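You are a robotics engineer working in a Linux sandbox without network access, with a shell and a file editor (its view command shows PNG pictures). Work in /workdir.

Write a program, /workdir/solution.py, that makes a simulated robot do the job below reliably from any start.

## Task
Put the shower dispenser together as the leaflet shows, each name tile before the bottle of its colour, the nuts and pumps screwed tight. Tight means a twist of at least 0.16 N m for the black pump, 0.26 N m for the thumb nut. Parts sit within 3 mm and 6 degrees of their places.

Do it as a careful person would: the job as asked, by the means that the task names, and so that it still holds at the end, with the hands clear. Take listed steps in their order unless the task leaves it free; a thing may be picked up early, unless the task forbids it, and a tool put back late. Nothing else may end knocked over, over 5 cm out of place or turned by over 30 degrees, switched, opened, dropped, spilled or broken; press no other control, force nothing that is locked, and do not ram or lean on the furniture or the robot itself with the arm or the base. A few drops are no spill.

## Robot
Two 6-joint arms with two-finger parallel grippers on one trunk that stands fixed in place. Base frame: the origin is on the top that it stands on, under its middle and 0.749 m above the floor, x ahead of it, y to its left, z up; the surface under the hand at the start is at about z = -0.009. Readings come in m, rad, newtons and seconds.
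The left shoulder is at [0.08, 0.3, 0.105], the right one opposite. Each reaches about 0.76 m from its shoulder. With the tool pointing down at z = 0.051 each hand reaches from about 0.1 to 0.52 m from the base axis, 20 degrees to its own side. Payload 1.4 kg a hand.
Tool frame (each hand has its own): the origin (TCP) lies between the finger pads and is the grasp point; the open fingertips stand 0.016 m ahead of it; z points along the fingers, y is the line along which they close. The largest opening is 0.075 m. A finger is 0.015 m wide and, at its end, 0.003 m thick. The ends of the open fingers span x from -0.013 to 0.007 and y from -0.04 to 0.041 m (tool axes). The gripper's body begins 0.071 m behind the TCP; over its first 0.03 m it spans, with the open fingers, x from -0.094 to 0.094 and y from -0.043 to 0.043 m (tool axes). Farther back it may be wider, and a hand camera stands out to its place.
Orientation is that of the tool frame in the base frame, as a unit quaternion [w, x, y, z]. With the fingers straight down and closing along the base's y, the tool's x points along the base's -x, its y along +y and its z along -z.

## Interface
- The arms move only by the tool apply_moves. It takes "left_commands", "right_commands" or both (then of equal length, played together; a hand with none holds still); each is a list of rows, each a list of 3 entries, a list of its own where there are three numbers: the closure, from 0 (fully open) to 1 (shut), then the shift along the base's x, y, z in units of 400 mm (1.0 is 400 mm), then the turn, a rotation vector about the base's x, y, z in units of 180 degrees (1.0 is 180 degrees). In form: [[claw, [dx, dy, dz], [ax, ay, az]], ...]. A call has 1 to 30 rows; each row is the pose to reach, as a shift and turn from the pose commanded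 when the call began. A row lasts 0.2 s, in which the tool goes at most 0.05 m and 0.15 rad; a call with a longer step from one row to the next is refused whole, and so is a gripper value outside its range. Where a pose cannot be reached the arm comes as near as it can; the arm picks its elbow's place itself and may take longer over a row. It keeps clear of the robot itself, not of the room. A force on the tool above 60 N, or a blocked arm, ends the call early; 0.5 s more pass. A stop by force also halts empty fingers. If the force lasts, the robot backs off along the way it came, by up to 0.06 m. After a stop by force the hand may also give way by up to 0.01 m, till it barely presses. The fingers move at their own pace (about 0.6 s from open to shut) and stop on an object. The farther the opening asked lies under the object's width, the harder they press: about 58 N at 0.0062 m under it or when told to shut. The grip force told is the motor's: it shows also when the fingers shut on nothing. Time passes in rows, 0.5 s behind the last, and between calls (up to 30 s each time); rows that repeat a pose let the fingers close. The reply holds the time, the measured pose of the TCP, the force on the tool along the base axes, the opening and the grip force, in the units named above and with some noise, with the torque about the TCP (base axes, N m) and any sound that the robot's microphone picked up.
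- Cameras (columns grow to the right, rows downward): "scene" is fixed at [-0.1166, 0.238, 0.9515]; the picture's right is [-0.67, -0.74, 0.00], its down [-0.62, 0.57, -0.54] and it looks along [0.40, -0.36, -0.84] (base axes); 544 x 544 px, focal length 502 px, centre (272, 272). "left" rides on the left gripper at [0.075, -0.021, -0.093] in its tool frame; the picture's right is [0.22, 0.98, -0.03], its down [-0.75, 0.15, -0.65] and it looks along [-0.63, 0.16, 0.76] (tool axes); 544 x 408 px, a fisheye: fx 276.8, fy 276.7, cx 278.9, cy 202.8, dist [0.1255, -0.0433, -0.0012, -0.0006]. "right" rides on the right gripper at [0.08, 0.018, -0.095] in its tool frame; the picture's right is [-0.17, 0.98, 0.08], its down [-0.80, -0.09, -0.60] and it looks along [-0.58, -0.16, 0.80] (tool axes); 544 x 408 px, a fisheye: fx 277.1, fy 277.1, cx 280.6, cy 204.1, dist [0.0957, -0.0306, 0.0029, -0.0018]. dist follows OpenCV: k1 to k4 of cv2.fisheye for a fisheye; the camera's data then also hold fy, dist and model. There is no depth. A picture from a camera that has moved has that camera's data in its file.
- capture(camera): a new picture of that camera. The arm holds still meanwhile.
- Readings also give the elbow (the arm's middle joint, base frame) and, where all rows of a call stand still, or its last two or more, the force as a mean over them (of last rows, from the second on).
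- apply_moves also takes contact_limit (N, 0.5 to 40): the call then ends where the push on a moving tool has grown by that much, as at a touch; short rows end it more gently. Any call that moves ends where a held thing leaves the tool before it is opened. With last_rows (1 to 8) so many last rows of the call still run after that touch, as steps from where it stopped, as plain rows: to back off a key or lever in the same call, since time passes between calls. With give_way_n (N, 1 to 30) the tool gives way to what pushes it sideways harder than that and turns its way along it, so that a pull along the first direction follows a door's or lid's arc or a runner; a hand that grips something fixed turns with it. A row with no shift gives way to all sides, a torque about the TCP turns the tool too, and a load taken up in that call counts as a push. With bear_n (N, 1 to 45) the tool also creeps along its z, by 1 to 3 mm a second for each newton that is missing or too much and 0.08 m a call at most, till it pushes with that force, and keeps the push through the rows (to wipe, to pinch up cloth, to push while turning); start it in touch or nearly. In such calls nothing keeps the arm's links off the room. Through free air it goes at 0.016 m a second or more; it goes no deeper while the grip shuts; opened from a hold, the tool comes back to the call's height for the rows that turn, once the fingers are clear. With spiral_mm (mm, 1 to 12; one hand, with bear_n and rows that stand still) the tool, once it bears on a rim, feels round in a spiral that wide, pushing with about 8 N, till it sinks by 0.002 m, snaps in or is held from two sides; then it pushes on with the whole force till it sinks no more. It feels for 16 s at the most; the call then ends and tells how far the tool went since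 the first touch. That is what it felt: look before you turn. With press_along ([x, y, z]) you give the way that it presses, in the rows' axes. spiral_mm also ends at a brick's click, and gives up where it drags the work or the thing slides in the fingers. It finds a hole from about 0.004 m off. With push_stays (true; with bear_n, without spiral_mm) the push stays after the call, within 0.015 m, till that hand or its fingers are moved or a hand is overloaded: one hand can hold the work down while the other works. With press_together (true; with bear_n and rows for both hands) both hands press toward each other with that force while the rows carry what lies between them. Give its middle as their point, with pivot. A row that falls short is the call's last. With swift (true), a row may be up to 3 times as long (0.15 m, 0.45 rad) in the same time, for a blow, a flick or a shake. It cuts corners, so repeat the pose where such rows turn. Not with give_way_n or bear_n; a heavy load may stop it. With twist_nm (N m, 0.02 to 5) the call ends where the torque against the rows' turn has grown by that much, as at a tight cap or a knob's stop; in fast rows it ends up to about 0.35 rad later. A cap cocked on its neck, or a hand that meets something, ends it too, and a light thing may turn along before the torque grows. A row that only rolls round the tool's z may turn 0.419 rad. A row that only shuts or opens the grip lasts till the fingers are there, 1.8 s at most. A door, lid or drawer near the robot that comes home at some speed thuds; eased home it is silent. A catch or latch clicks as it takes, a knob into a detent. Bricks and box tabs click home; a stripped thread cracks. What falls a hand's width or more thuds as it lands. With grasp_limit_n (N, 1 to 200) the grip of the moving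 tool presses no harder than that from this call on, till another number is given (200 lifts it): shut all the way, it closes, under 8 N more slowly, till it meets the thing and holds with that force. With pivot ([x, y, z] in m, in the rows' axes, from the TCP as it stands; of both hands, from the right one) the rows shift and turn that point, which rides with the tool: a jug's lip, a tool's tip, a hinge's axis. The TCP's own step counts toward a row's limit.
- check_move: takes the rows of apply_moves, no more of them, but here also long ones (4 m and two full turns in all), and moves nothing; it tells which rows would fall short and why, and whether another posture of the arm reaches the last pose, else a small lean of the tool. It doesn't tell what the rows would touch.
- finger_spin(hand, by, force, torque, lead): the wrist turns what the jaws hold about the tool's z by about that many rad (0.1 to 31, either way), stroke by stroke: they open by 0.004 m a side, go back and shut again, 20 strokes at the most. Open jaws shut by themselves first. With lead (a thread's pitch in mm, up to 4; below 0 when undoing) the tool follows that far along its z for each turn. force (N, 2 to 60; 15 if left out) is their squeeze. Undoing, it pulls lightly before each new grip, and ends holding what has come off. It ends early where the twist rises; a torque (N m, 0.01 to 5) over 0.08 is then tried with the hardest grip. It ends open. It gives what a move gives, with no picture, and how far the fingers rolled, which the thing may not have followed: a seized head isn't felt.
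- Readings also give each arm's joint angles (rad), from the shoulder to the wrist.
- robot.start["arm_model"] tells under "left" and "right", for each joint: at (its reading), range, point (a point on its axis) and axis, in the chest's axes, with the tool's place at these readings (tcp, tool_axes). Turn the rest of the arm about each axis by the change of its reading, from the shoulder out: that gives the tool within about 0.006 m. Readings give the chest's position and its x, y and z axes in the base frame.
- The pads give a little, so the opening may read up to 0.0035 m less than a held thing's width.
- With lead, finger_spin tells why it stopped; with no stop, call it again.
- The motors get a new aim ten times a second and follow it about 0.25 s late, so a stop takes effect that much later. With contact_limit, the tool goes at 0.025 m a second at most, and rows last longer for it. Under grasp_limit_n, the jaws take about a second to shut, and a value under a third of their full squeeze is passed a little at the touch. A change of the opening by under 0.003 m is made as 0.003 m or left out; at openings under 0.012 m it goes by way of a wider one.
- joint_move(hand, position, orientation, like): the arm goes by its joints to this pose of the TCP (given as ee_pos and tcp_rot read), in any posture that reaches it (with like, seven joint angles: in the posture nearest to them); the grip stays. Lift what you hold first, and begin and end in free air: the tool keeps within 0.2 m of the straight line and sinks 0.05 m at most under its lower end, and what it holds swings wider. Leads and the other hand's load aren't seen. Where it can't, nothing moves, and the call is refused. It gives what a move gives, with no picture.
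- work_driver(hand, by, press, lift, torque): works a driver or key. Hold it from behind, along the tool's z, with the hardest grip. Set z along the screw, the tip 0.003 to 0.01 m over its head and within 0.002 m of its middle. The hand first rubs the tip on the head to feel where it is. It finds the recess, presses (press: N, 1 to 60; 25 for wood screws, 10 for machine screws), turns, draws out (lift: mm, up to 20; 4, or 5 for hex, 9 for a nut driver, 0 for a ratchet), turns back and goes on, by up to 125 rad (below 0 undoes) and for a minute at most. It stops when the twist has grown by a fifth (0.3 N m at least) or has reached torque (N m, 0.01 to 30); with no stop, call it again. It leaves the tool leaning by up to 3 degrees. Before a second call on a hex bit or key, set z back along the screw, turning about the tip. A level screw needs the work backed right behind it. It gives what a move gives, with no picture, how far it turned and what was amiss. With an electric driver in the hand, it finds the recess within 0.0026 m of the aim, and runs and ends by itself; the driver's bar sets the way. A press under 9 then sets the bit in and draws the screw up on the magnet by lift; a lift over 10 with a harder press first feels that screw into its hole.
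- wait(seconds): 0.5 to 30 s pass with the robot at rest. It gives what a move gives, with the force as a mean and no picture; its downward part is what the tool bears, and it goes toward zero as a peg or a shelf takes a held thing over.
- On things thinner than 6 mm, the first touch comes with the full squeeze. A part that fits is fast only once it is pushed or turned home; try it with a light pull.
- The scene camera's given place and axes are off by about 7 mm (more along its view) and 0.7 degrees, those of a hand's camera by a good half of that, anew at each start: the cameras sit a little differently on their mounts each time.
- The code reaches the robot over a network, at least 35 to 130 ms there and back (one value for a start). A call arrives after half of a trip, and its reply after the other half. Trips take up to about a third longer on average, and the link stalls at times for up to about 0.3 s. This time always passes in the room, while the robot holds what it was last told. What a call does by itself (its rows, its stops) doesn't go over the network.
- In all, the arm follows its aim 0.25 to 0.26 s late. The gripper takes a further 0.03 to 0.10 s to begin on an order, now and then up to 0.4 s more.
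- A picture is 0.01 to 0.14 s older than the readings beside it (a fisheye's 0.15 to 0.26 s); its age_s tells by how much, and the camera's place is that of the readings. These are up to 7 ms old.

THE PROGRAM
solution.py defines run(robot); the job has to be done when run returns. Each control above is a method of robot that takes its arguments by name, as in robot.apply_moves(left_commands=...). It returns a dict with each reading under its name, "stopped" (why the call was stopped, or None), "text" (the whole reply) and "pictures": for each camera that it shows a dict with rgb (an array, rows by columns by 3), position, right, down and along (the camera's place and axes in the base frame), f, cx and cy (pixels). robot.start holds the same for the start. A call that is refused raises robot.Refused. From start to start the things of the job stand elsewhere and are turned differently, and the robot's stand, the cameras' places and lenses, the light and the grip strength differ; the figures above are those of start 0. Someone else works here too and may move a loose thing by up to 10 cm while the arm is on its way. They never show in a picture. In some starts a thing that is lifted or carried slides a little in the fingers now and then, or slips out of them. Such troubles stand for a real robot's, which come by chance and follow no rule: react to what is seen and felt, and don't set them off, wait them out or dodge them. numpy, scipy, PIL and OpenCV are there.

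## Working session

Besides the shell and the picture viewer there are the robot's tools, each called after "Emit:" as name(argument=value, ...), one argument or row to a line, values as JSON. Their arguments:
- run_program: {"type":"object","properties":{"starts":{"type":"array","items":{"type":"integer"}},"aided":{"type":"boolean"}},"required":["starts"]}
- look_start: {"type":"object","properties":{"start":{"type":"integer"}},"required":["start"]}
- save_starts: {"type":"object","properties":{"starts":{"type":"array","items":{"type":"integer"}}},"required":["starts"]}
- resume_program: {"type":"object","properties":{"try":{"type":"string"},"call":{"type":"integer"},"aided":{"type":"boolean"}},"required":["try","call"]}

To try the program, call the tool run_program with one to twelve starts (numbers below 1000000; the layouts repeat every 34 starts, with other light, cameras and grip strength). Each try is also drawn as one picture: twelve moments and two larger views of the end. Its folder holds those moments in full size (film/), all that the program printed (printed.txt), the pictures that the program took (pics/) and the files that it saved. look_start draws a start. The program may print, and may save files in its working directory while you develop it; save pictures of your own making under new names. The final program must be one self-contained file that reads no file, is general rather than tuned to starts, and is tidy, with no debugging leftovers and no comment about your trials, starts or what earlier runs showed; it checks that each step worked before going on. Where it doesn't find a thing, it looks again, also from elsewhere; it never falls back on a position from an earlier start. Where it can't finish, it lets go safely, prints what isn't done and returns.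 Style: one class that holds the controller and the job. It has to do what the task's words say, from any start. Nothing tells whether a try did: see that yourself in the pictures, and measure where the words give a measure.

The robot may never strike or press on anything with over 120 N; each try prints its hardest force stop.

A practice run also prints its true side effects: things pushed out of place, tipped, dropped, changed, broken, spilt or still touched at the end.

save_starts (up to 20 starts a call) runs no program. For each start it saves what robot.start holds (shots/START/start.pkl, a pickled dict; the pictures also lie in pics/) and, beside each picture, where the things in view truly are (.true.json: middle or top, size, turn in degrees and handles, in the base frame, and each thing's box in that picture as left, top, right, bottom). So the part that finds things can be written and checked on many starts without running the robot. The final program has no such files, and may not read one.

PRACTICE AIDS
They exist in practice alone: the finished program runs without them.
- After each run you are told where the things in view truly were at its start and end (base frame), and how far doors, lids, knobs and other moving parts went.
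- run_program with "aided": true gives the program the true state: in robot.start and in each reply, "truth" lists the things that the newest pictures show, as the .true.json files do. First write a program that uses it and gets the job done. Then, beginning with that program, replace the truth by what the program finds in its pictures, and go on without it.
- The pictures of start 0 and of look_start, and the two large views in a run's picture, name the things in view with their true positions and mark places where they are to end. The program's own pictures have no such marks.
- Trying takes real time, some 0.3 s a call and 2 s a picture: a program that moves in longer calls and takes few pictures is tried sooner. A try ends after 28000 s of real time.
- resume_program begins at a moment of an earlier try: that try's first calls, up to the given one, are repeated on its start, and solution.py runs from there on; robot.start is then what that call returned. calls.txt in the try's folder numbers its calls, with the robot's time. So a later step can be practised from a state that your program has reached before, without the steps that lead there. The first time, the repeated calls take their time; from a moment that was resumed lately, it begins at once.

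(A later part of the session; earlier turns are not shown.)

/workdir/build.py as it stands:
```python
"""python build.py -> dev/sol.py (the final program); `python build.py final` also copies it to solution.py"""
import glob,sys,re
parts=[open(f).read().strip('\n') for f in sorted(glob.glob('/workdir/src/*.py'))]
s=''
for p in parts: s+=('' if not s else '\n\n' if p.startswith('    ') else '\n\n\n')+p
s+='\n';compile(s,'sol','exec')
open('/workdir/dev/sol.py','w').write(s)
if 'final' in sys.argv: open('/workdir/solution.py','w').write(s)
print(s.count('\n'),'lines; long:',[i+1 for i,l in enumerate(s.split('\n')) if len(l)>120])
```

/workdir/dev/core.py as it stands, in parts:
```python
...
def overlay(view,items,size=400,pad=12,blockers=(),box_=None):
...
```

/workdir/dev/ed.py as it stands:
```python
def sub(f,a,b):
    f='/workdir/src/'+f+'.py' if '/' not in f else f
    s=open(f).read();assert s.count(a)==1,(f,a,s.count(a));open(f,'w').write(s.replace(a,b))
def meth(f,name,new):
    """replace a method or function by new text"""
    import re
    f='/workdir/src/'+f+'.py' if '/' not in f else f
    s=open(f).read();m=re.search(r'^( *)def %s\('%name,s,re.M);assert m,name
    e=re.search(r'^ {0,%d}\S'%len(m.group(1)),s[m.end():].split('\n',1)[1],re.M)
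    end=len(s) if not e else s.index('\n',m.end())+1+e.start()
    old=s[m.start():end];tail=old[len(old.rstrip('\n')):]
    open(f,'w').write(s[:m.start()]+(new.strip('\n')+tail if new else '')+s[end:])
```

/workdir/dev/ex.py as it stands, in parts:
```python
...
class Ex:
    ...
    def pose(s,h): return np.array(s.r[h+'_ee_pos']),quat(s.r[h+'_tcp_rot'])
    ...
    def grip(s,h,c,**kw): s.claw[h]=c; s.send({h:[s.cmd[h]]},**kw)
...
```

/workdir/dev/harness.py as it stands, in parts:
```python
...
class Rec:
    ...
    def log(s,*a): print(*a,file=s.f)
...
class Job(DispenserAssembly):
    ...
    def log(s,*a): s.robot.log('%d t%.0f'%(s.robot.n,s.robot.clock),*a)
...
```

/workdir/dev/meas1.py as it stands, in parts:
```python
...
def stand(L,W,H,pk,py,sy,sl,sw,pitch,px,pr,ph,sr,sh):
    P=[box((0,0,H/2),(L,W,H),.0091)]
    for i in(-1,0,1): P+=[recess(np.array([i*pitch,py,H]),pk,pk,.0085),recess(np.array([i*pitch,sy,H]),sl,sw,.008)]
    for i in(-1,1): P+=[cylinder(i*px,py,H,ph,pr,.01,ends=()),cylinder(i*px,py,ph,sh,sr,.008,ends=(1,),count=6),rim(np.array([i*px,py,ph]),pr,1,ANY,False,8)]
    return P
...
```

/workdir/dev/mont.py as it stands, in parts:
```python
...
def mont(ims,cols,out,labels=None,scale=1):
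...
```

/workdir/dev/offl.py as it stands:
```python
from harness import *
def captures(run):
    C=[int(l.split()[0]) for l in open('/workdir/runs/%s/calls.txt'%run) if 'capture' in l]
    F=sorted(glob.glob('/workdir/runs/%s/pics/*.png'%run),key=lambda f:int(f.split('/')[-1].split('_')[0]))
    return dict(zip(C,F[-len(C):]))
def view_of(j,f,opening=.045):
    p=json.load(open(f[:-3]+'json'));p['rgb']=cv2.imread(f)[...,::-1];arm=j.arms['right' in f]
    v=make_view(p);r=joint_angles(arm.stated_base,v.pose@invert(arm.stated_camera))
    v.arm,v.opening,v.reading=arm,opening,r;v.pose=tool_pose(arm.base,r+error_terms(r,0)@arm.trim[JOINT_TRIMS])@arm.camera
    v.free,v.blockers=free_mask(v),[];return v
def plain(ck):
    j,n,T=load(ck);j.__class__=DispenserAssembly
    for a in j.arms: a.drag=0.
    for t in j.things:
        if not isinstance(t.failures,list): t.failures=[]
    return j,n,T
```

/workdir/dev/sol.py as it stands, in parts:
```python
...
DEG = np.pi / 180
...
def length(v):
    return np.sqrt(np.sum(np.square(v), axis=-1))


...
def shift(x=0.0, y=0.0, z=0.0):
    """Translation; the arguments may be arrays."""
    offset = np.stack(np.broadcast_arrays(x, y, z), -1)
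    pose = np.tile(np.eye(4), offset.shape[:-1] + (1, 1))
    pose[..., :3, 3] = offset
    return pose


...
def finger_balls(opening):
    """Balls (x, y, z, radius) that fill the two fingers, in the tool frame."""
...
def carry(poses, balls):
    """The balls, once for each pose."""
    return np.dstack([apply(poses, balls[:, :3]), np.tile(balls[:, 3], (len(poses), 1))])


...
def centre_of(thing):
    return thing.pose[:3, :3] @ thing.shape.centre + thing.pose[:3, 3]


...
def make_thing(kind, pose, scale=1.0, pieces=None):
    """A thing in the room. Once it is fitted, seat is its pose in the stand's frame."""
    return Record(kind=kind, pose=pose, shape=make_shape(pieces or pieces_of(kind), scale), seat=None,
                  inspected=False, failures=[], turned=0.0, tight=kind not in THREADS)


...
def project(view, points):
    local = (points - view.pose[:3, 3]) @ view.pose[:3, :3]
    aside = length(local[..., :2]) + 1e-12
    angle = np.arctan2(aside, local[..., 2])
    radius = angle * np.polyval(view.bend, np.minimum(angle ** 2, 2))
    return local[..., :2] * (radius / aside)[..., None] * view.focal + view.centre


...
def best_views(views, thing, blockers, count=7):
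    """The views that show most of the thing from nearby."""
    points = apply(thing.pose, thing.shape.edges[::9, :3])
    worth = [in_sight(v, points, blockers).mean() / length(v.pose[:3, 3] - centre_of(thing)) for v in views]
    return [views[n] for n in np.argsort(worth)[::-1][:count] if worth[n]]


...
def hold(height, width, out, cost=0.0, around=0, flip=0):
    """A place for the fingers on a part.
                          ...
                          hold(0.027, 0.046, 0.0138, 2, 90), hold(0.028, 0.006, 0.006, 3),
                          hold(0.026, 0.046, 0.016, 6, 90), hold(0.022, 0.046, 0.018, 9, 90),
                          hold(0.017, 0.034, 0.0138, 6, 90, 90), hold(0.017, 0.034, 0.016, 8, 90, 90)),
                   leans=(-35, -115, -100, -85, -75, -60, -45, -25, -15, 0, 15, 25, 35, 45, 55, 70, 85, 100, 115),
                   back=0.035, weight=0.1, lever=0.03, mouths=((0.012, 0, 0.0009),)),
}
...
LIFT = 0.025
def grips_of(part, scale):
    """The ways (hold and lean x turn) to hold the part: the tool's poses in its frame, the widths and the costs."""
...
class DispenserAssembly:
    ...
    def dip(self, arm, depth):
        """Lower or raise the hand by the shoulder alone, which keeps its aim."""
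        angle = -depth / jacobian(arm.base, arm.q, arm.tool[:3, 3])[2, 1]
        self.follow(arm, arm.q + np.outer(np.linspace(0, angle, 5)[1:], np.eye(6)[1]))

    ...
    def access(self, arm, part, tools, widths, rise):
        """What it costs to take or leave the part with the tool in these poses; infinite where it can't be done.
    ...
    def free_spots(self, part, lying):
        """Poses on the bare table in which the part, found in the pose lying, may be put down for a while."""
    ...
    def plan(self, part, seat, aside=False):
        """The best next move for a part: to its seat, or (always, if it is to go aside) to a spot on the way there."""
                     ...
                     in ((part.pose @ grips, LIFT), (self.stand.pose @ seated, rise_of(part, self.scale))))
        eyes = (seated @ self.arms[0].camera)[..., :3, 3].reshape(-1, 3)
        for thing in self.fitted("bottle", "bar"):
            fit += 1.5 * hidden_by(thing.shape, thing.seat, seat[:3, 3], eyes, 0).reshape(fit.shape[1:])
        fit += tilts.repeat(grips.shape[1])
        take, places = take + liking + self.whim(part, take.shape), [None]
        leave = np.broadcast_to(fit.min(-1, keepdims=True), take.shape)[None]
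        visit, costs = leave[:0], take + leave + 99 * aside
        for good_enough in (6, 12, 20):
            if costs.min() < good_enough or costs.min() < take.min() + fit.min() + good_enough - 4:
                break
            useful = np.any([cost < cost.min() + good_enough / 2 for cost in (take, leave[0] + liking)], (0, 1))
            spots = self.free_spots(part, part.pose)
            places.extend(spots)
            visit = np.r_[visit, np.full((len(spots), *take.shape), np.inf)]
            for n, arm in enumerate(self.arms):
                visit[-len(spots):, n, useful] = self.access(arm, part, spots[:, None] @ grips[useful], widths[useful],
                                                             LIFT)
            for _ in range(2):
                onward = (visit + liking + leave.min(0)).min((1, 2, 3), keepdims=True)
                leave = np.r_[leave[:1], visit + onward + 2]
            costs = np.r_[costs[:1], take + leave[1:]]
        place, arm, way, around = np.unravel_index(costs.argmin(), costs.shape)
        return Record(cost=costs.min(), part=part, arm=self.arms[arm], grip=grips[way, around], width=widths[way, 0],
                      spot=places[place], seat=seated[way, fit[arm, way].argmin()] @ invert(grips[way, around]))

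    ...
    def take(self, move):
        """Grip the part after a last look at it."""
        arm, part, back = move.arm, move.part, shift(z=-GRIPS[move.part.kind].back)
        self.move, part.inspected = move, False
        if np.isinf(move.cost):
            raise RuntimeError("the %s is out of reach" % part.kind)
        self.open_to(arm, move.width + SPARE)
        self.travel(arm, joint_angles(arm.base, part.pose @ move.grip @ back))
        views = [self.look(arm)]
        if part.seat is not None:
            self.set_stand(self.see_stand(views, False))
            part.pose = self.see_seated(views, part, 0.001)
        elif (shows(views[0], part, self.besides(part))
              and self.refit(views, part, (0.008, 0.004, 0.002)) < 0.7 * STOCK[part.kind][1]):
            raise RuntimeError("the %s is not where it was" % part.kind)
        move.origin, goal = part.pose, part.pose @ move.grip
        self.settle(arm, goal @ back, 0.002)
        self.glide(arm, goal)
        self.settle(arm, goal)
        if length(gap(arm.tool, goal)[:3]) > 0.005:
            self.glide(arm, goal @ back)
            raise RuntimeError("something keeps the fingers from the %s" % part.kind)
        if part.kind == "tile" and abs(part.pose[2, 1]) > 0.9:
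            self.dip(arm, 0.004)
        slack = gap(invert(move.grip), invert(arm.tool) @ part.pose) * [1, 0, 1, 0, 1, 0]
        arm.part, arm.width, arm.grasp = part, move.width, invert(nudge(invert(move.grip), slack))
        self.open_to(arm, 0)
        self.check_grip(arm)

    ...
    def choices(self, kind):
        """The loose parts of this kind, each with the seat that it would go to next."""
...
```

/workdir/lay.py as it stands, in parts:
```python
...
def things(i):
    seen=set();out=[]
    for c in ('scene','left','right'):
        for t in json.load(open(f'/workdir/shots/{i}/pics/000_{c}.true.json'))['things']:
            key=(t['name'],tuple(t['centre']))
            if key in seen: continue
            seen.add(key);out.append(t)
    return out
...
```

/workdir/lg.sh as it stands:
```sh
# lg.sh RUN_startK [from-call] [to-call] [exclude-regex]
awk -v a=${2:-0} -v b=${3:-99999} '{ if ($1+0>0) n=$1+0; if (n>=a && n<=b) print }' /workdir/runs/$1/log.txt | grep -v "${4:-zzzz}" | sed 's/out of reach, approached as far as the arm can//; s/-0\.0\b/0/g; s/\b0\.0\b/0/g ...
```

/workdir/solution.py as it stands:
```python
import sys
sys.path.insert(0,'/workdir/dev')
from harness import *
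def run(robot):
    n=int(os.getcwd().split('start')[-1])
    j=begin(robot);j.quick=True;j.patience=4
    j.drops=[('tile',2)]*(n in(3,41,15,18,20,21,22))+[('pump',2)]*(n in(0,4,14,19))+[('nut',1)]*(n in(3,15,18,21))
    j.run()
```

```bash
cd /workdir/dev; cat > t_flat.py <<'EOF'
from offl import *
for st in (41,18,20,21,22,15):
    f=sorted(glob.glob('/workdir/runs/039_start%d/ck_*take*'%st))
    for ck in f[::-1]:
        j,n,T=plain(ck.split('runs/')[1]);p=j.extra.part
        if p.kind=='tile' and p.pose[2,2]<.5: break
    p.failures=[];seat=[s for q,s in j.choices('tile') if q is p][0]
    tr=min([t for t in T.values() if 'name tile' in t['name']],key=lambda t:length(centre_of(p)[:2]-t['centre'][:2]))
    G,W,L=grips_of(p,j.scale);nl=len(GRIPS['tile'].leans)
    print(st,centre_of(p),tr['centre'],'top dir %.0f'%(np.arctan2(p.pose[1,2],p.pose[0,2])/DEG),tr['tilt'])
    for a in j.arms:
        c=j.access(a,p,p.pose@G,W,LIFT).min(1).reshape(-1,nl);c2=(j.access(a,p,p.pose@G,W,LIFT)+L).min(1).reshape(-1,nl)
        print('  ',a.name,c.min(1).round(0),'with liking',c2.min(1).round(0),[GRIPS['tile'].leans[i] for i in c2.argmin(1)])
print(np.isfinite(L).all(1).reshape(-1,nl)*1)
EOF
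python t_flat.py; cd ..; ./lg.sh 039_start15 1745 1890 "stand\|settle 0" | grep -v "refit3" | cut -c1-140 | head -30
```

```text
41 [0.464 0.449 0.003] [0.472, 0.451, 0.002] top dir -175 90
   left [inf inf 11. inf  3.  2. 11.  2.] with liking [inf inf 13. inf  9. 12. 17. 11.] [-35, -35, 85, -35, 85, 85, 85, 85]
   right [inf inf inf inf inf inf inf inf] with liking [inf inf inf inf inf inf inf inf] [-35, -35, -35, -35, -35, -35, -35, -35]
18 [ 0.208 -0.194  0.004] [0.202, -0.194, 0.002] top dir 124 86
   left [inf inf 13. inf  3.  2. inf inf] with liking [inf inf 15. inf  9. 12. inf inf] [-35, -35, 70, -35, 70, 70, -35, -35]
   right [inf inf  3. inf  2.  2. 41. 34.] with liking [inf inf  6. inf  9. 11. 48. 43.] [-35, -35, -85, -35, -85, -75, 85, 85]
20 [0.264 0.32  0.003] [0.26, 0.322, -0.004] top dir 172 90
   left [ inf  inf 111.  inf 104. 137.  12.   3.] with liking [ inf  inf 113.  inf 111. 147.  19.  13.] [-35, -35, 85, -35, 85, 85, 85, 100]
   right [inf inf inf inf inf inf inf inf] with liking [inf inf inf inf inf inf inf inf] [-35, -35, -35, -35, -35, -35, -35, -35]
21 [0.2   0.223 0.003] [0.199, 0.221, 0.001] top dir 1 90
   left [inf inf 52. inf 32. 12. 11.  3.] with liking [inf inf 56. inf 39. 22. 18. 11.] [-35, -35, -100, -35, -100, -100, -85, -85]
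   right [inf inf inf inf inf inf 22. 10.] with liking [inf inf inf inf inf inf 30. 20.] [-35, -35, -35, -35, -35, -35, -115, -115]
22 [0.397 0.096 0.003] [0.404, 0.093, 0.002] top dir -30 90
   left [inf inf 11. inf  3.  2. 10.  2.] with liking [inf inf 14. inf  9. 12. 17. 11.] [-35, -35, -85, -35, -85, -85, -85, -85]
   right [inf inf inf inf inf inf 22. 10.] with liking [inf inf inf inf inf inf 30. 20.] [-35, -35, -35, -35, -35, -35, -115, -115]
15 [0.167 0.142 0.003] [0.171, 0.141, -0.005] top dir -61 90
   left [inf inf  5. inf  2.  2.  7.  2.] with liking [inf inf  8. inf  9. 11. 14. 11.] [-35, -35, -85, -35, -85, -75, -85, -85]
   right [inf inf  5. inf  2.  2. 11.  2.] with liking [inf inf  8. inf  9. 12. 19. 12.] [-35, -35, 85, -35, 85, 70, -100, -100]
[[1 1 1 1 1 1 1 1 1 1 1 1 1 1 1 1 1 1 1]
 [1 1 1 1 1 1 1 1 1 1 1 1 1 1 1 1 1 1 1]
 [1 1 1 1 1 1 1 1 1 1 1 1 1 1 1 1 1 1 1]
 [1 1 1 1 1 1 1 1 1 1 1 1 1 1 1 1 1 1 1]
 [1 1 1 1 1 1 1 1 1 1 1 1 1 1 1 1 1 1 1]
 [1 1 1 1 1 1 1 1 1 1 1 1 1 1 1 1 1 1 1]
 [1 1 1 1 1 1 1 1 1 1 1 1 1 1 1 1 1 1 1]
 [1 1 1 1 1 1 1 1 1 1 1 1 1 1 1 1 1 1 1]]
1764 t3642 SEARCH tile 36 missing 1 -> 0
1798 t3745 SEARCH tile 50 missing 1 -> 0
1842 t3854 SEARCH tile 69 missing 1 -> 0
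1848 t3871 TAKE tile left cost 28.3 lean -60 w50 [0.158 0.158 0.003] 
1851 t3880 refit1 tile 0.70 [-0.3 -0.6 -0.6 | 0 0 0] true off 5 tilt 90/89
1854 t3886 width 48.7 of 49.6
1859 t3898 held 0.78 [-0.2 0.8 -0.2 | -2.1 0.7 -1.2]
1859 t3898 OVER kin 28.1 [-2.7 -2.1 29.0 | -1.0 0 2.3] teal tile (-4 -3) foot 46 yaw 179 tilt 1
1860 t3900 settle 1 [-2.1 3.9 9.3 | 0.8 1.2 2.3] -> [-0.9 0.6 1.0 | 2.1 0.8 1.2]
1861 t3900 held 0.77 [-0.1 -0.1 0.3 | 0.3 0.4 0.4]
1861 t3900 OVER kin 20.8 [0 -0.2 20.0 | -1.2 1.6 0.7] teal tile (0 -2) foot 37 yaw 178 tilt 2
1870 t3913 settle 9 [-0.3 0.5 3.5 | 2.1 1.2 0.7] -> [0.4 -0.1 2.4 | 1.2 0.7 1.8]
1873 t3917 held 0.73 [0.2 -0.1 0.3 | 0.1 0 -0.4]
1873 t3917 OVER kin 6.3 [0.3 1.3 7.2 | -0.9 0.8 2.0] teal tile (0 0) foot 25 yaw 179 tilt 1
1873 t3917 PECK tile mouth 13.0 1 True
1882 t3936 SEATED teal tile (-1 -1) foot 18 yaw 179 tilt 0 want foot 17
1884 t3944 END cpu 337 {'nut': 1}
```

```bash
cd /workdir/dev; cat > e.py <<'EOF'
from ed import *
sub('45_grips','''                          hold(0.026, 0.046, 0.016, 6, 90), hold(0.022, 0.046, 0.018, 9, 90),
                          hold(0.017, 0.034, 0.0138, 6, 90, 90), hold(0.017, 0.034, 0.016, 8, 90, 90)),
                   leans=(-35, -115, -100, -85, -75, -60, -45, -25, -15, 0, 15, 25, 35, 45, 55, 70, 85, 100, 115),
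''','''                          hold(0.022, 0.046, 0.0195, 6, 90), hold(0.017, 0.034, 0.018, 7, 90, 90)),
                   leans=(-35, -115, -100, -85, -72, -60, -53, -46, -25, -15, 0, 15, 25, 35, 46, 53, 70, 85, 100, 115),
''')
sub('70_handling','''            self.dip(arm, 0.004)
        slack''','''            tips = carry(arm.tool[None], finger_balls(arm.opening))[0]
            self.dip(arm, (tips[:, 2] - tips[:, 3]).min() - centre_of(part)[2] + 0.006)
        slack''')
sub('65_planning','for good_enough in (6, 12, 20):','for good_enough in (6, 12, 20, 40):')
EOF
python e.py; cd ..; python build.py; cd dev; cat > t_flat.py <<'EOF'
from offl import *
for st in map(int,sys.argv[1:]):
    f=sorted(glob.glob('/workdir/runs/039_start%d/ck_*take*'%st))
    for ck in f[::-1]:
        j,n,T=plain(ck.split('runs/')[1]);p=j.extra.part
        if p.kind=='tile' and p.pose[2,2]<.5: break
    p.failures=[];seat=[s for q,s in j.choices('tile') if q is p][0];o=''
    for i in range(5):
        t=time.time();m=j.plan(p,seat);o+=' | %s%.0f w%.0f lean %.0f %.0fs %s'%(m.arm.name[0],m.cost,m.width*1e3,np.arctan2(m.grip[2,0],-m.grip[2,2])/DEG,time.time()-t,'' if m.spot is None else 'up%.0f'%m.spot[2,2])
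        if m.spot is None or np.isinf(m.cost): break
        p.pose=m.spot
    print(st,o,flush=True)
EOF
python t_flat.py 41 18 20 & python t_flat.py 21 22 15; wait; cd ..; for s in 15 22 18 20 21 41; do awk '/DROP..\047tile/{f=1} f' runs/039_start$s/log.txt | grep "refit3 tile.*true off [0-9] \|SEARCH" | cut -c1-110 | awk 'NR<8'; done
```

```text
1914 lines; long: []
41  | linf w45 lean -35 2s 
21  | l25 w32 lean 130 2s up0 | l12 w43 lean -53 1s 
22  | l24 w42 lean -100 2s up-0 | r12 w42 lean -53 0s 
18  | l31 w47 lean 46 2s up1 | l9 w47 lean -25 1s up1 | r5 w47 lean -35 0s 
15  | l24 w50 lean -85 2s up0 | r13 w50 lean -60 1s 
20  | linf w46 lean -35 2s 
1764 t3642 SEARCH tile 36 missing 1 -> 0
1798 t3745 SEARCH tile 50 missing 1 -> 0
1842 t3854 SEARCH tile 69 missing 1 -> 0
1848 t3871 refit3 tile 0.54 [1.0 -1.1 0.0 | 0.0 -0.1 -0.3] true off 5 tilt 90/90
1848 t3871 refit3 tile 0.55 [0.1 0.1 0.0 | -0.2 -0.3 0.1] true off 4 tilt 90/89
1204 t2518 SEARCH tile 34 missing 1 -> 0
1232 t2593 SEARCH tile 47 missing 1 -> 1
1273 t2700 SEARCH tile 65 missing 1 -> 1
1313 t2796 SEARCH tile 82 missing 1 -> 0
1319 t2811 refit3 tile 0.53 [-0.2 -0.6 0.0 | 0.0 0.3 -0.4] true off 8 tilt 90/90
1319 t2811 refit3 tile 0.57 [0.0 -0.1 0.0 | 0.2 0.9 0.2] true off 8 tilt 90/89
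1334 t2845 refit3 tile 0.60 [-0.1 -1.2 0.0 | -0.1 -0.1 -0.4] true off 7 tilt 90/91
1286 t2692 SEARCH tile 34 missing 1 -> 0
1292 t2709 refit3 tile 0.46 [-1.3 1.1 0.0 | 0.3 0.4 -0.6] true off 7 tilt 86/89
1292 t2709 refit3 tile 0.56 [-0.3 0.5 0.0 | 0.3 0.8 -0.5] true off 7 tilt 86/89
1306 t2736 refit3 tile 0.42 [0.8 -1.1 0.0 | -0.4 -0.2 0.4] true off 8 tilt 86/91
1306 t2736 refit3 tile 0.45 [-0.0 0.4 0.0 | -0.5 -0.6 0.2] true off 8 tilt 86/90
1321 t2766 refit3 tile 0.54 [-0.9 -0.7 0.0 | 0.2 0.3 0.4] true off 7 tilt 86/89
1321 t2766 refit3 tile 0.59 [-0.4 0.0 0.0 | 0.5 0.3 -0.5] true off 7 tilt 86/89
1228 t2660 SEARCH tile 32 missing 1 -> 0
1235 t2682 refit3 tile 0.53 [-0.7 0.2 0.0 | 0.0 0.3 0.2] true off 4 tilt 90/90
1235 t2682 refit3 tile 0.64 [0.6 -0.1 0.0 | -0.2 0.1 0.0] true off 5 tilt 90/90
1249 t2707 refit3 tile 0.54 [-1.4 -0.1 0.0 | 0.0 0.2 0.1] true off 3 tilt 90/90
1249 t2707 refit3 tile 0.57 [0.1 0.3 0.0 | -0.0 0.5 0.3] true off 3 tilt 90/89
1263 t2736 refit3 tile 0.71 [0.8 -0.3 0.0 | -0.0 -0.1 -0.6] true off 4 tilt 90/89
1263 t2736 refit3 tile 0.73 [0.2 0.0 0.0 | -0.0 -0.3 0.1] true off 4 tilt 90/89
1364 t2931 SEARCH tile 35 missing 1 -> 0
1370 t2948 refit3 tile 0.37 [0.1 1.1 0.0 | -0.4 0.4 -1.6] true off 4 tilt 90/90
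1370 t2948 refit3 tile 0.42 [-0.3 0.1 0.0 | -0.5 0.6 0.2] true off 5 tilt 90/91
1386 t2988 refit3 tile 0.42 [-0.7 -1.2 0.0 | 0.1 -0.1 0.9] true off 4 tilt 90/91
1386 t2988 refit3 tile 0.52 [-0.5 0.4 0.0 | 0.3 -0.4 -0.0] true off 4 tilt 90/91
1401 t3021 refit3 tile 0.36 [1.6 -0.9 0.0 | -0.0 -0.1 -0.7] true off 3 tilt 90/90
1401 t3021 refit3 tile 0.42 [1.1 -0.3 0.0 | 0.1 -0.8 -0.5] true off 3 tilt 90/90
1438 t2942 SEARCH tile 32 missing 1 -> 0
1447 t2967 refit3 tile 0.40 [0.4 -1.1 0.0 | -0.0 -0.0 -1.1] true off 8 tilt 90/90
1447 t2967 refit3 tile 0.54 [-0.7 0.0 0.0 | -0.1 -0.1 0.4] true off 9 tilt 90/90
1461 t3002 refit3 tile 0.54 [0.0 0.5 0.0 | 0.0 -0.1 0.1] true off 9 tilt 90/90
1461 t3002 refit3 tile 0.59 [-0.0 0.4 0.0 | 0.1 0.1 -0.1] true off 9 tilt 90/90
1475 t3034 refit3 tile 0.47 [0.6 -0.5 0.0 | 0.1 -0.1 0.2] true off 8 tilt 90/90
1475 t3034 refit3 tile 0.56 [-0.0 0.7 0.0 | -0.0 -0.3 -0.1] true off 8 tilt 90/90
```

```bash
cd /workdir/dev; cat > t_x.py <<'EOF'
from offl import *
for st in (41,20):
    f=sorted(glob.glob('/workdir/runs/039_start%d/ck_*take*'%st))
    for ck in f[::-1]:
        j,n,T=plain(ck.split('runs/')[1]);p=j.extra.part
        if p.kind=='tile' and p.pose[2,2]<.5: break
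    p.failures=[];seat=[s for q,s in j.choices('tile') if q is p][0]
    G,W,L=grips_of(p,j.scale);LE=GRIPS['tile'].leans;nl=len(LE);sel=[4*nl+LE.index(l) for l in(-60,-53,-46,46,53)]
    S=np.vstack([j.free_spots(p,p.pose) for _ in range(2)]);up=S[:,2,2]>.5;print(st,p.pose[2],up.sum(),len(S),S[:,:2,3].mean(0),j.stand.pose[:2,3])
    for a in j.arms:
        c=j.access(a,p,S[:,None,None]@G[sel],W[sel],LIFT).min(2)
        print(a.name,'stand up',c[up].min(0),(c[up]<12).sum(0),'flat',c[~up].min(0),(c[~up]<12).sum(0),'fit',j.access(a,p,j.stand.pose@seat@G[sel],W[sel],.023).min(1))
EOF
python t_x.py
```

```text
41 [ 0.     1.    -0.006  0.003] 80 160 [0.283 0.013] [0.331 0.238]
left stand up [  inf 6.033 0.798 1.794   inf] [ 0 22 29 12  0] flat [2.197 3.061   inf 5.979 2.77 ] [ 6  4  0  9 14] fit [inf inf inf inf inf]
right stand up [  inf 6.053 0.818 1.79    inf] [ 0 29 29 14  0] flat [2.068 2.821   inf 5.992 2.784] [15  9  0 17 17] fit [inf inf inf inf inf]
20 [0.007 1.    0.011 0.003] 84 160 [ 0.31  -0.015] [0.324 0.241]
left stand up [  inf 4.741 0.815 1.775   inf] [ 0 19 24  6  0] flat [2.042 3.056   inf 4.219 2.44 ] [ 3  2  0 14 15] fit [inf inf inf inf inf]
right stand up [  inf 4.729 0.806 1.848   inf] [ 0 22 25  7  0] flat [1.94  2.506   inf 4.192 2.446] [14 10  0 19 20] fit [inf inf inf inf inf]
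```

```bash
cd /workdir/dev; cat > e.py <<'EOF'
from ed import *
sub('65_planning','''            spots = self.free_spots(part, part.pose)
            places.extend(spots)
            visit = np.r_[visit, np.full((len(spots), *take.shape), np.inf)]
            for n, arm in enumerate(self.arms):
                visit[-len(spots):, n, useful] = self.access(arm, part, spots[:, None] @ grips[useful], widths[useful],
                                                             LIFT)
''','''            useful |= good_enough > 20
            for spots in np.array_split(self.free_spots(part, part.pose), 4):
                places.extend(spots)
                more = np.full((len(spots), *take.shape), np.inf)
                for n, arm in enumerate(self.arms):
                    more[:, n, useful] = self.access(arm, part, spots[:, None] @ grips[useful], widths[useful], LIFT)
                visit = np.r_[visit, more]
''')
EOF
python e.py; cd ..; python build.py; cd dev; python t_flat.py 41 18 20 & python t_flat.py 21 22 15; wait
cat > t_srch.py <<'EOF'
from offl import *
def case(run,kind,which=0,near=None):
    F=[f for f in sorted(glob.glob('/workdir/runs/%s/ck_*search*'%run))];out=[]
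    for f in F:
        j,n,T=plain(f.split('runs/')[1]);l=[l for l in open('/workdir/runs/%s/log.txt'%run) if l.startswith('%d '%n) and 'SEARCH' in l][0]
        if kind in l and len(j.extra)>20:
            if which==0:
                if l.strip().endswith('0'): j.things=j.things[:-1]
                return j,j.extra,list(T.values())
            which-=1
if __name__=='__main__':
  ims=[]
  for run,kind,c in(('039_start22','tile',(.404,.093,.003)),('039_start15','tile',(.171,.141,.003)),('039_start14','bar',(.284,-.226,.027)),('039_start3','nut',(.287,-.121,.036))):
    j,V,T=case(run,kind);th=make_thing('nut',shift(*c))
    for v in (best_views(V,th,j.things,4)*4)[:4]:
        p=project(v,np.array(c));r=(.15 if kind=='bar' else .05)*277/length(v.pose[:3,3]-c);ims.append(overlay(v,[],300,box_=(p-r,p+r)))
    print(run,len(best_views(V,th,j.things,40)))
  mont(ims,4,'/workdir/v/a.jpg',['']*len(ims),1)
EOF
python t_srch.py
```

```text
1915 lines; long: []
21  | l25 w32 lean 130 2s up0 | l12 w43 lean -53 1s 
22  | l24 w42 lean -100 2s up-0 | r12 w42 lean -53 0s 
41  | l43 w45 lean 70 5s up-0 | l30 w45 lean -53 2s up1 | l13 w6 lean -0 2s 
15  | l24 w50 lean -85 2s up0 | r13 w50 lean -60 1s 
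18  | l30 w47 lean 70 4s up0 | l19 w47 lean -53 1s up1 | r5 w47 lean -35 0s 
20  | l51 w34 lean 145 4s up0 | l37 w46 lean 46 4s up1 | r14 w6 lean -25 1s 
039_start22 16
039_start15 12
039_start14 16
039_start3 14
```

View /workdir/v/a.jpg

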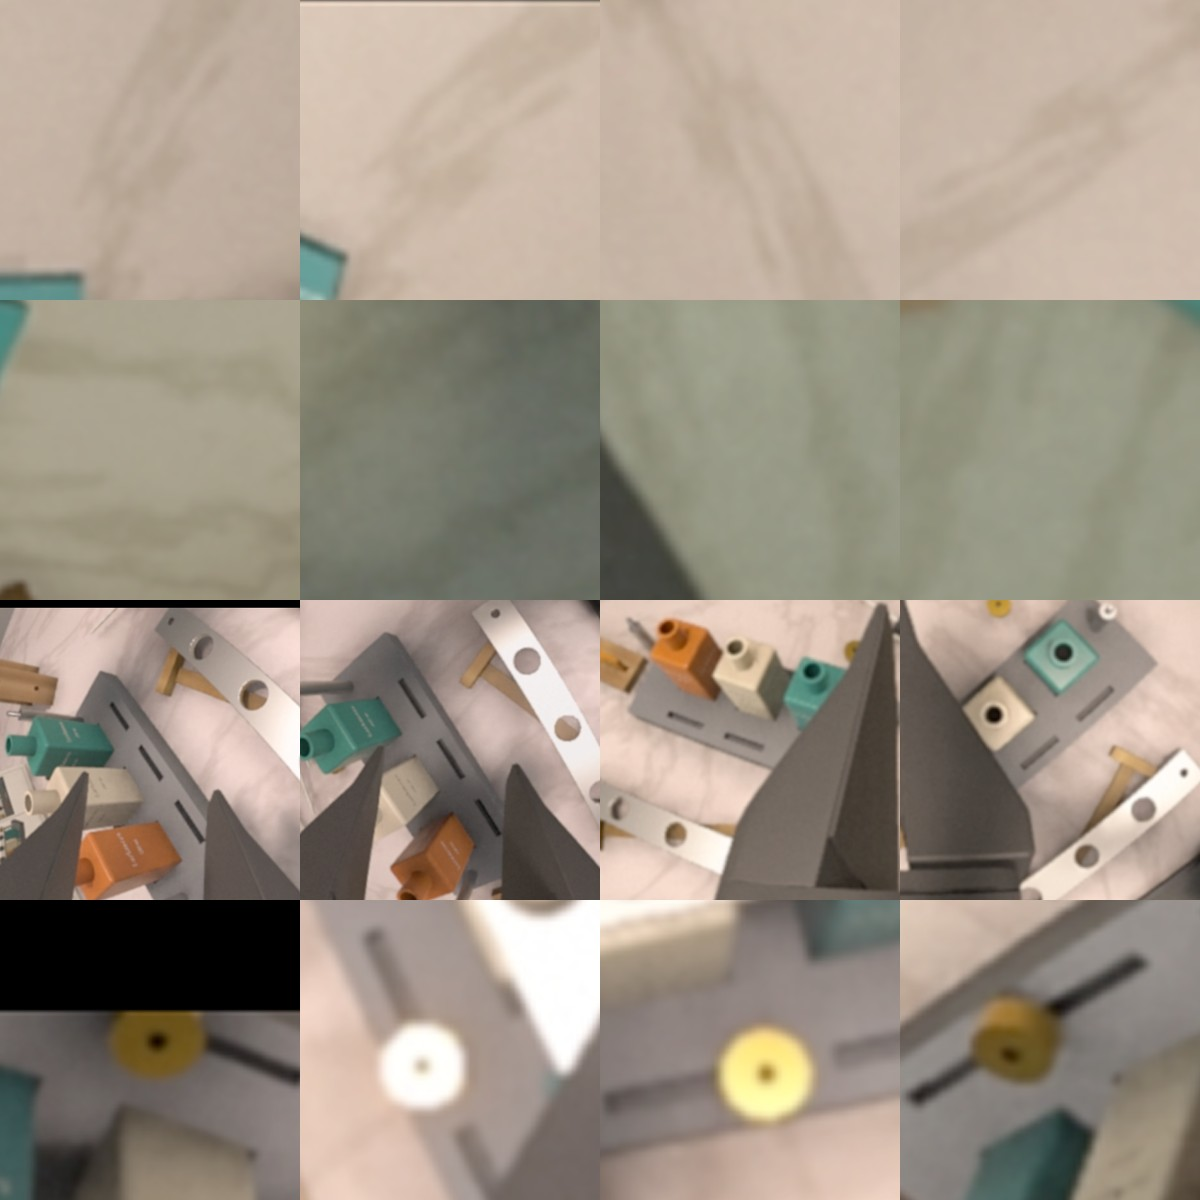

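```bash
cd /workdir/dev; cat > t_x.py <<'EOF'
from t_srch import *
ims=[]
j,V,T=case('039_start14','bar',2);c=(.284,-.226,.027);th=make_thing('nut',shift(*c))
print([t for t in T if 'locking' in t['name']])
for v in best_views(V,th,j.things,3):
    p=project(v,np.array(c));r=.16*277/length(v.pose[:3,3]-c);ims.append(overlay(v,[],400,box_=(p-r,p+r)))
F=sorted(glob.glob('/workdir/runs/039_start15/ck_*take*'));C=captures('039_start15')
for f in F:
    j,n,T=plain(f.split('runs/')[1])
    if n>560: break
p=j.extra.part;print(n,p.kind,p.pose[:3,3])
for k in [k for k in C if k<=n][-3:]: ims.append(overlay(view_of(j,C[k],.013),[(p.shape,p.pose)],400))
mont(ims,3,'/workdir/v/a.jpg',['']*len(ims),1)
EOF
python t_x.py; cd ..; ./lg.sh 039_start15 567 900 "stand\|settle\|held\|OVER" | cut -c1-130 | head -30; grep -c "tilt 180" runs/039_start{18,21}/log.txt
```

```text
[{'name': 'locking bar', 'centre': [0.284, -0.226, 0.022], 'size': [0.276, 0.036, 0.006], 'yaw': -77.0, 'tilt': 0, 'foot_top_z': [0.019, 0.025]}]
574 nut [ 0.236 -0.299 -0.004]
567 t1132 SEARCH nut 36 missing 1 -> 0
574 t1150 refit3 nut 0.47 [-0.7 0.2 0.4 | 0 0 5.8] true off 7 tilt 180/0
574 t1150 refit3 nut 0.49 [0 0.1 -0.1 | -0.1 0 9.9] true off 7 tilt 180/0
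574 t1150 TAKE nut right cost 11.0 lean -0 w28 [ 0.236 -0.299 -0.004] spot [ 0.173 -0.156]
577 t1168 refit1 nut 0.51 [0.1 -0.7 -0.1 | 0 0 0] true off 7 tilt 180/0
580 t1173 width 27.1 of 28.1
592 t1198 refit3 nut 0.49 [0.6 2.5 -3.9 | 0 0 5.1] 
592 t1198 refit3 nut 0.57 [0.1 0.1 -1.2 | 0 0.1 12.3] 
599 t1223 refit3 pump 0.68 [0.4 -0.2 -0.9 | -0.2 -0.5 0.2] 
599 t1223 refit3 pump 0.69 [0 -0.1 -0.2 | 0.8 -0.4 -0.1] 
606 t1244 refit3 pump 0.56 [0.1 -0.3 0.7 | -0.6 -1.1 0.3] 
606 t1244 refit3 pump 0.56 [0.1 0.1 -0.3 | 0.2 0.8 0] 
612 t1258 refit3 pump 0.58 [0.5 0.2 -0.8 | 0.9 1.6 -0.1] 
612 t1258 refit3 pump 0.61 [0.2 0.3 0.9 | -0.2 1.6 0.1] 
612 t1258 TAKE nut right cost 16.2 lean -0 w28 [ 0.173 -0.154 -0.005] spot [ 0.203 -0.101]
616 t1267 refit1 nut 0.64 [-0.1 0.4 0.2 | 0 0 0] 
619 t1272 width 28.1 of 28.1
632 t1299 refit3 nut 0.48 [-2.7 -0.2 -2.9 | 0 0 1.3] 
632 t1299 refit3 nut 0.59 [0 -0.1 -1.2 | 0 0 3.8] 
632 t1299 TAKE nut right cost 10.5 lean -0 w28 [ 0.2   -0.101 -0.004] spot [ 0.142 -0.081]
636 t1318 refit1 nut 0.57 [0.3 0.3 0 | 0 0 0] 
640 t1324 width 27.3 of 28.1
655 t1360 refit3 nut 0.46 [-0.8 -2.7 -3.5 | 0 0 5.2] true off 5 tilt 180/0
655 t1360 refit3 nut 0.56 [0 0.2 -1.1 | 0.1 0 13.3] true off 5 tilt 180/0
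655 t1360 TAKE nut right cost 11.8 lean -0 w28 [ 0.141 -0.083 -0.005] spot [ 0.174 -0.12 ]
658 t1376 refit1 nut 0.60 [0.2 0.3 0.2 | 0 0 0] true off 5 tilt 180/0
661 t1381 width 28.1 of 28.1
677 t1422 refit3 nut 0.44 [-1.0 -1.8 -2.9 | 0 0 3.7] 
677 t1422 refit3 nut 0.51 [0.1 0 -1.6 | 0 -0.1 6.9] 
677 t1422 TAKE nut right cost 11.4 lean -0 w28 [ 0.173 -0.122 -0.004] spot [ 0.195 -0.104]
runs/039_start18/log.txt:0
runs/039_start21/log.txt:0
```

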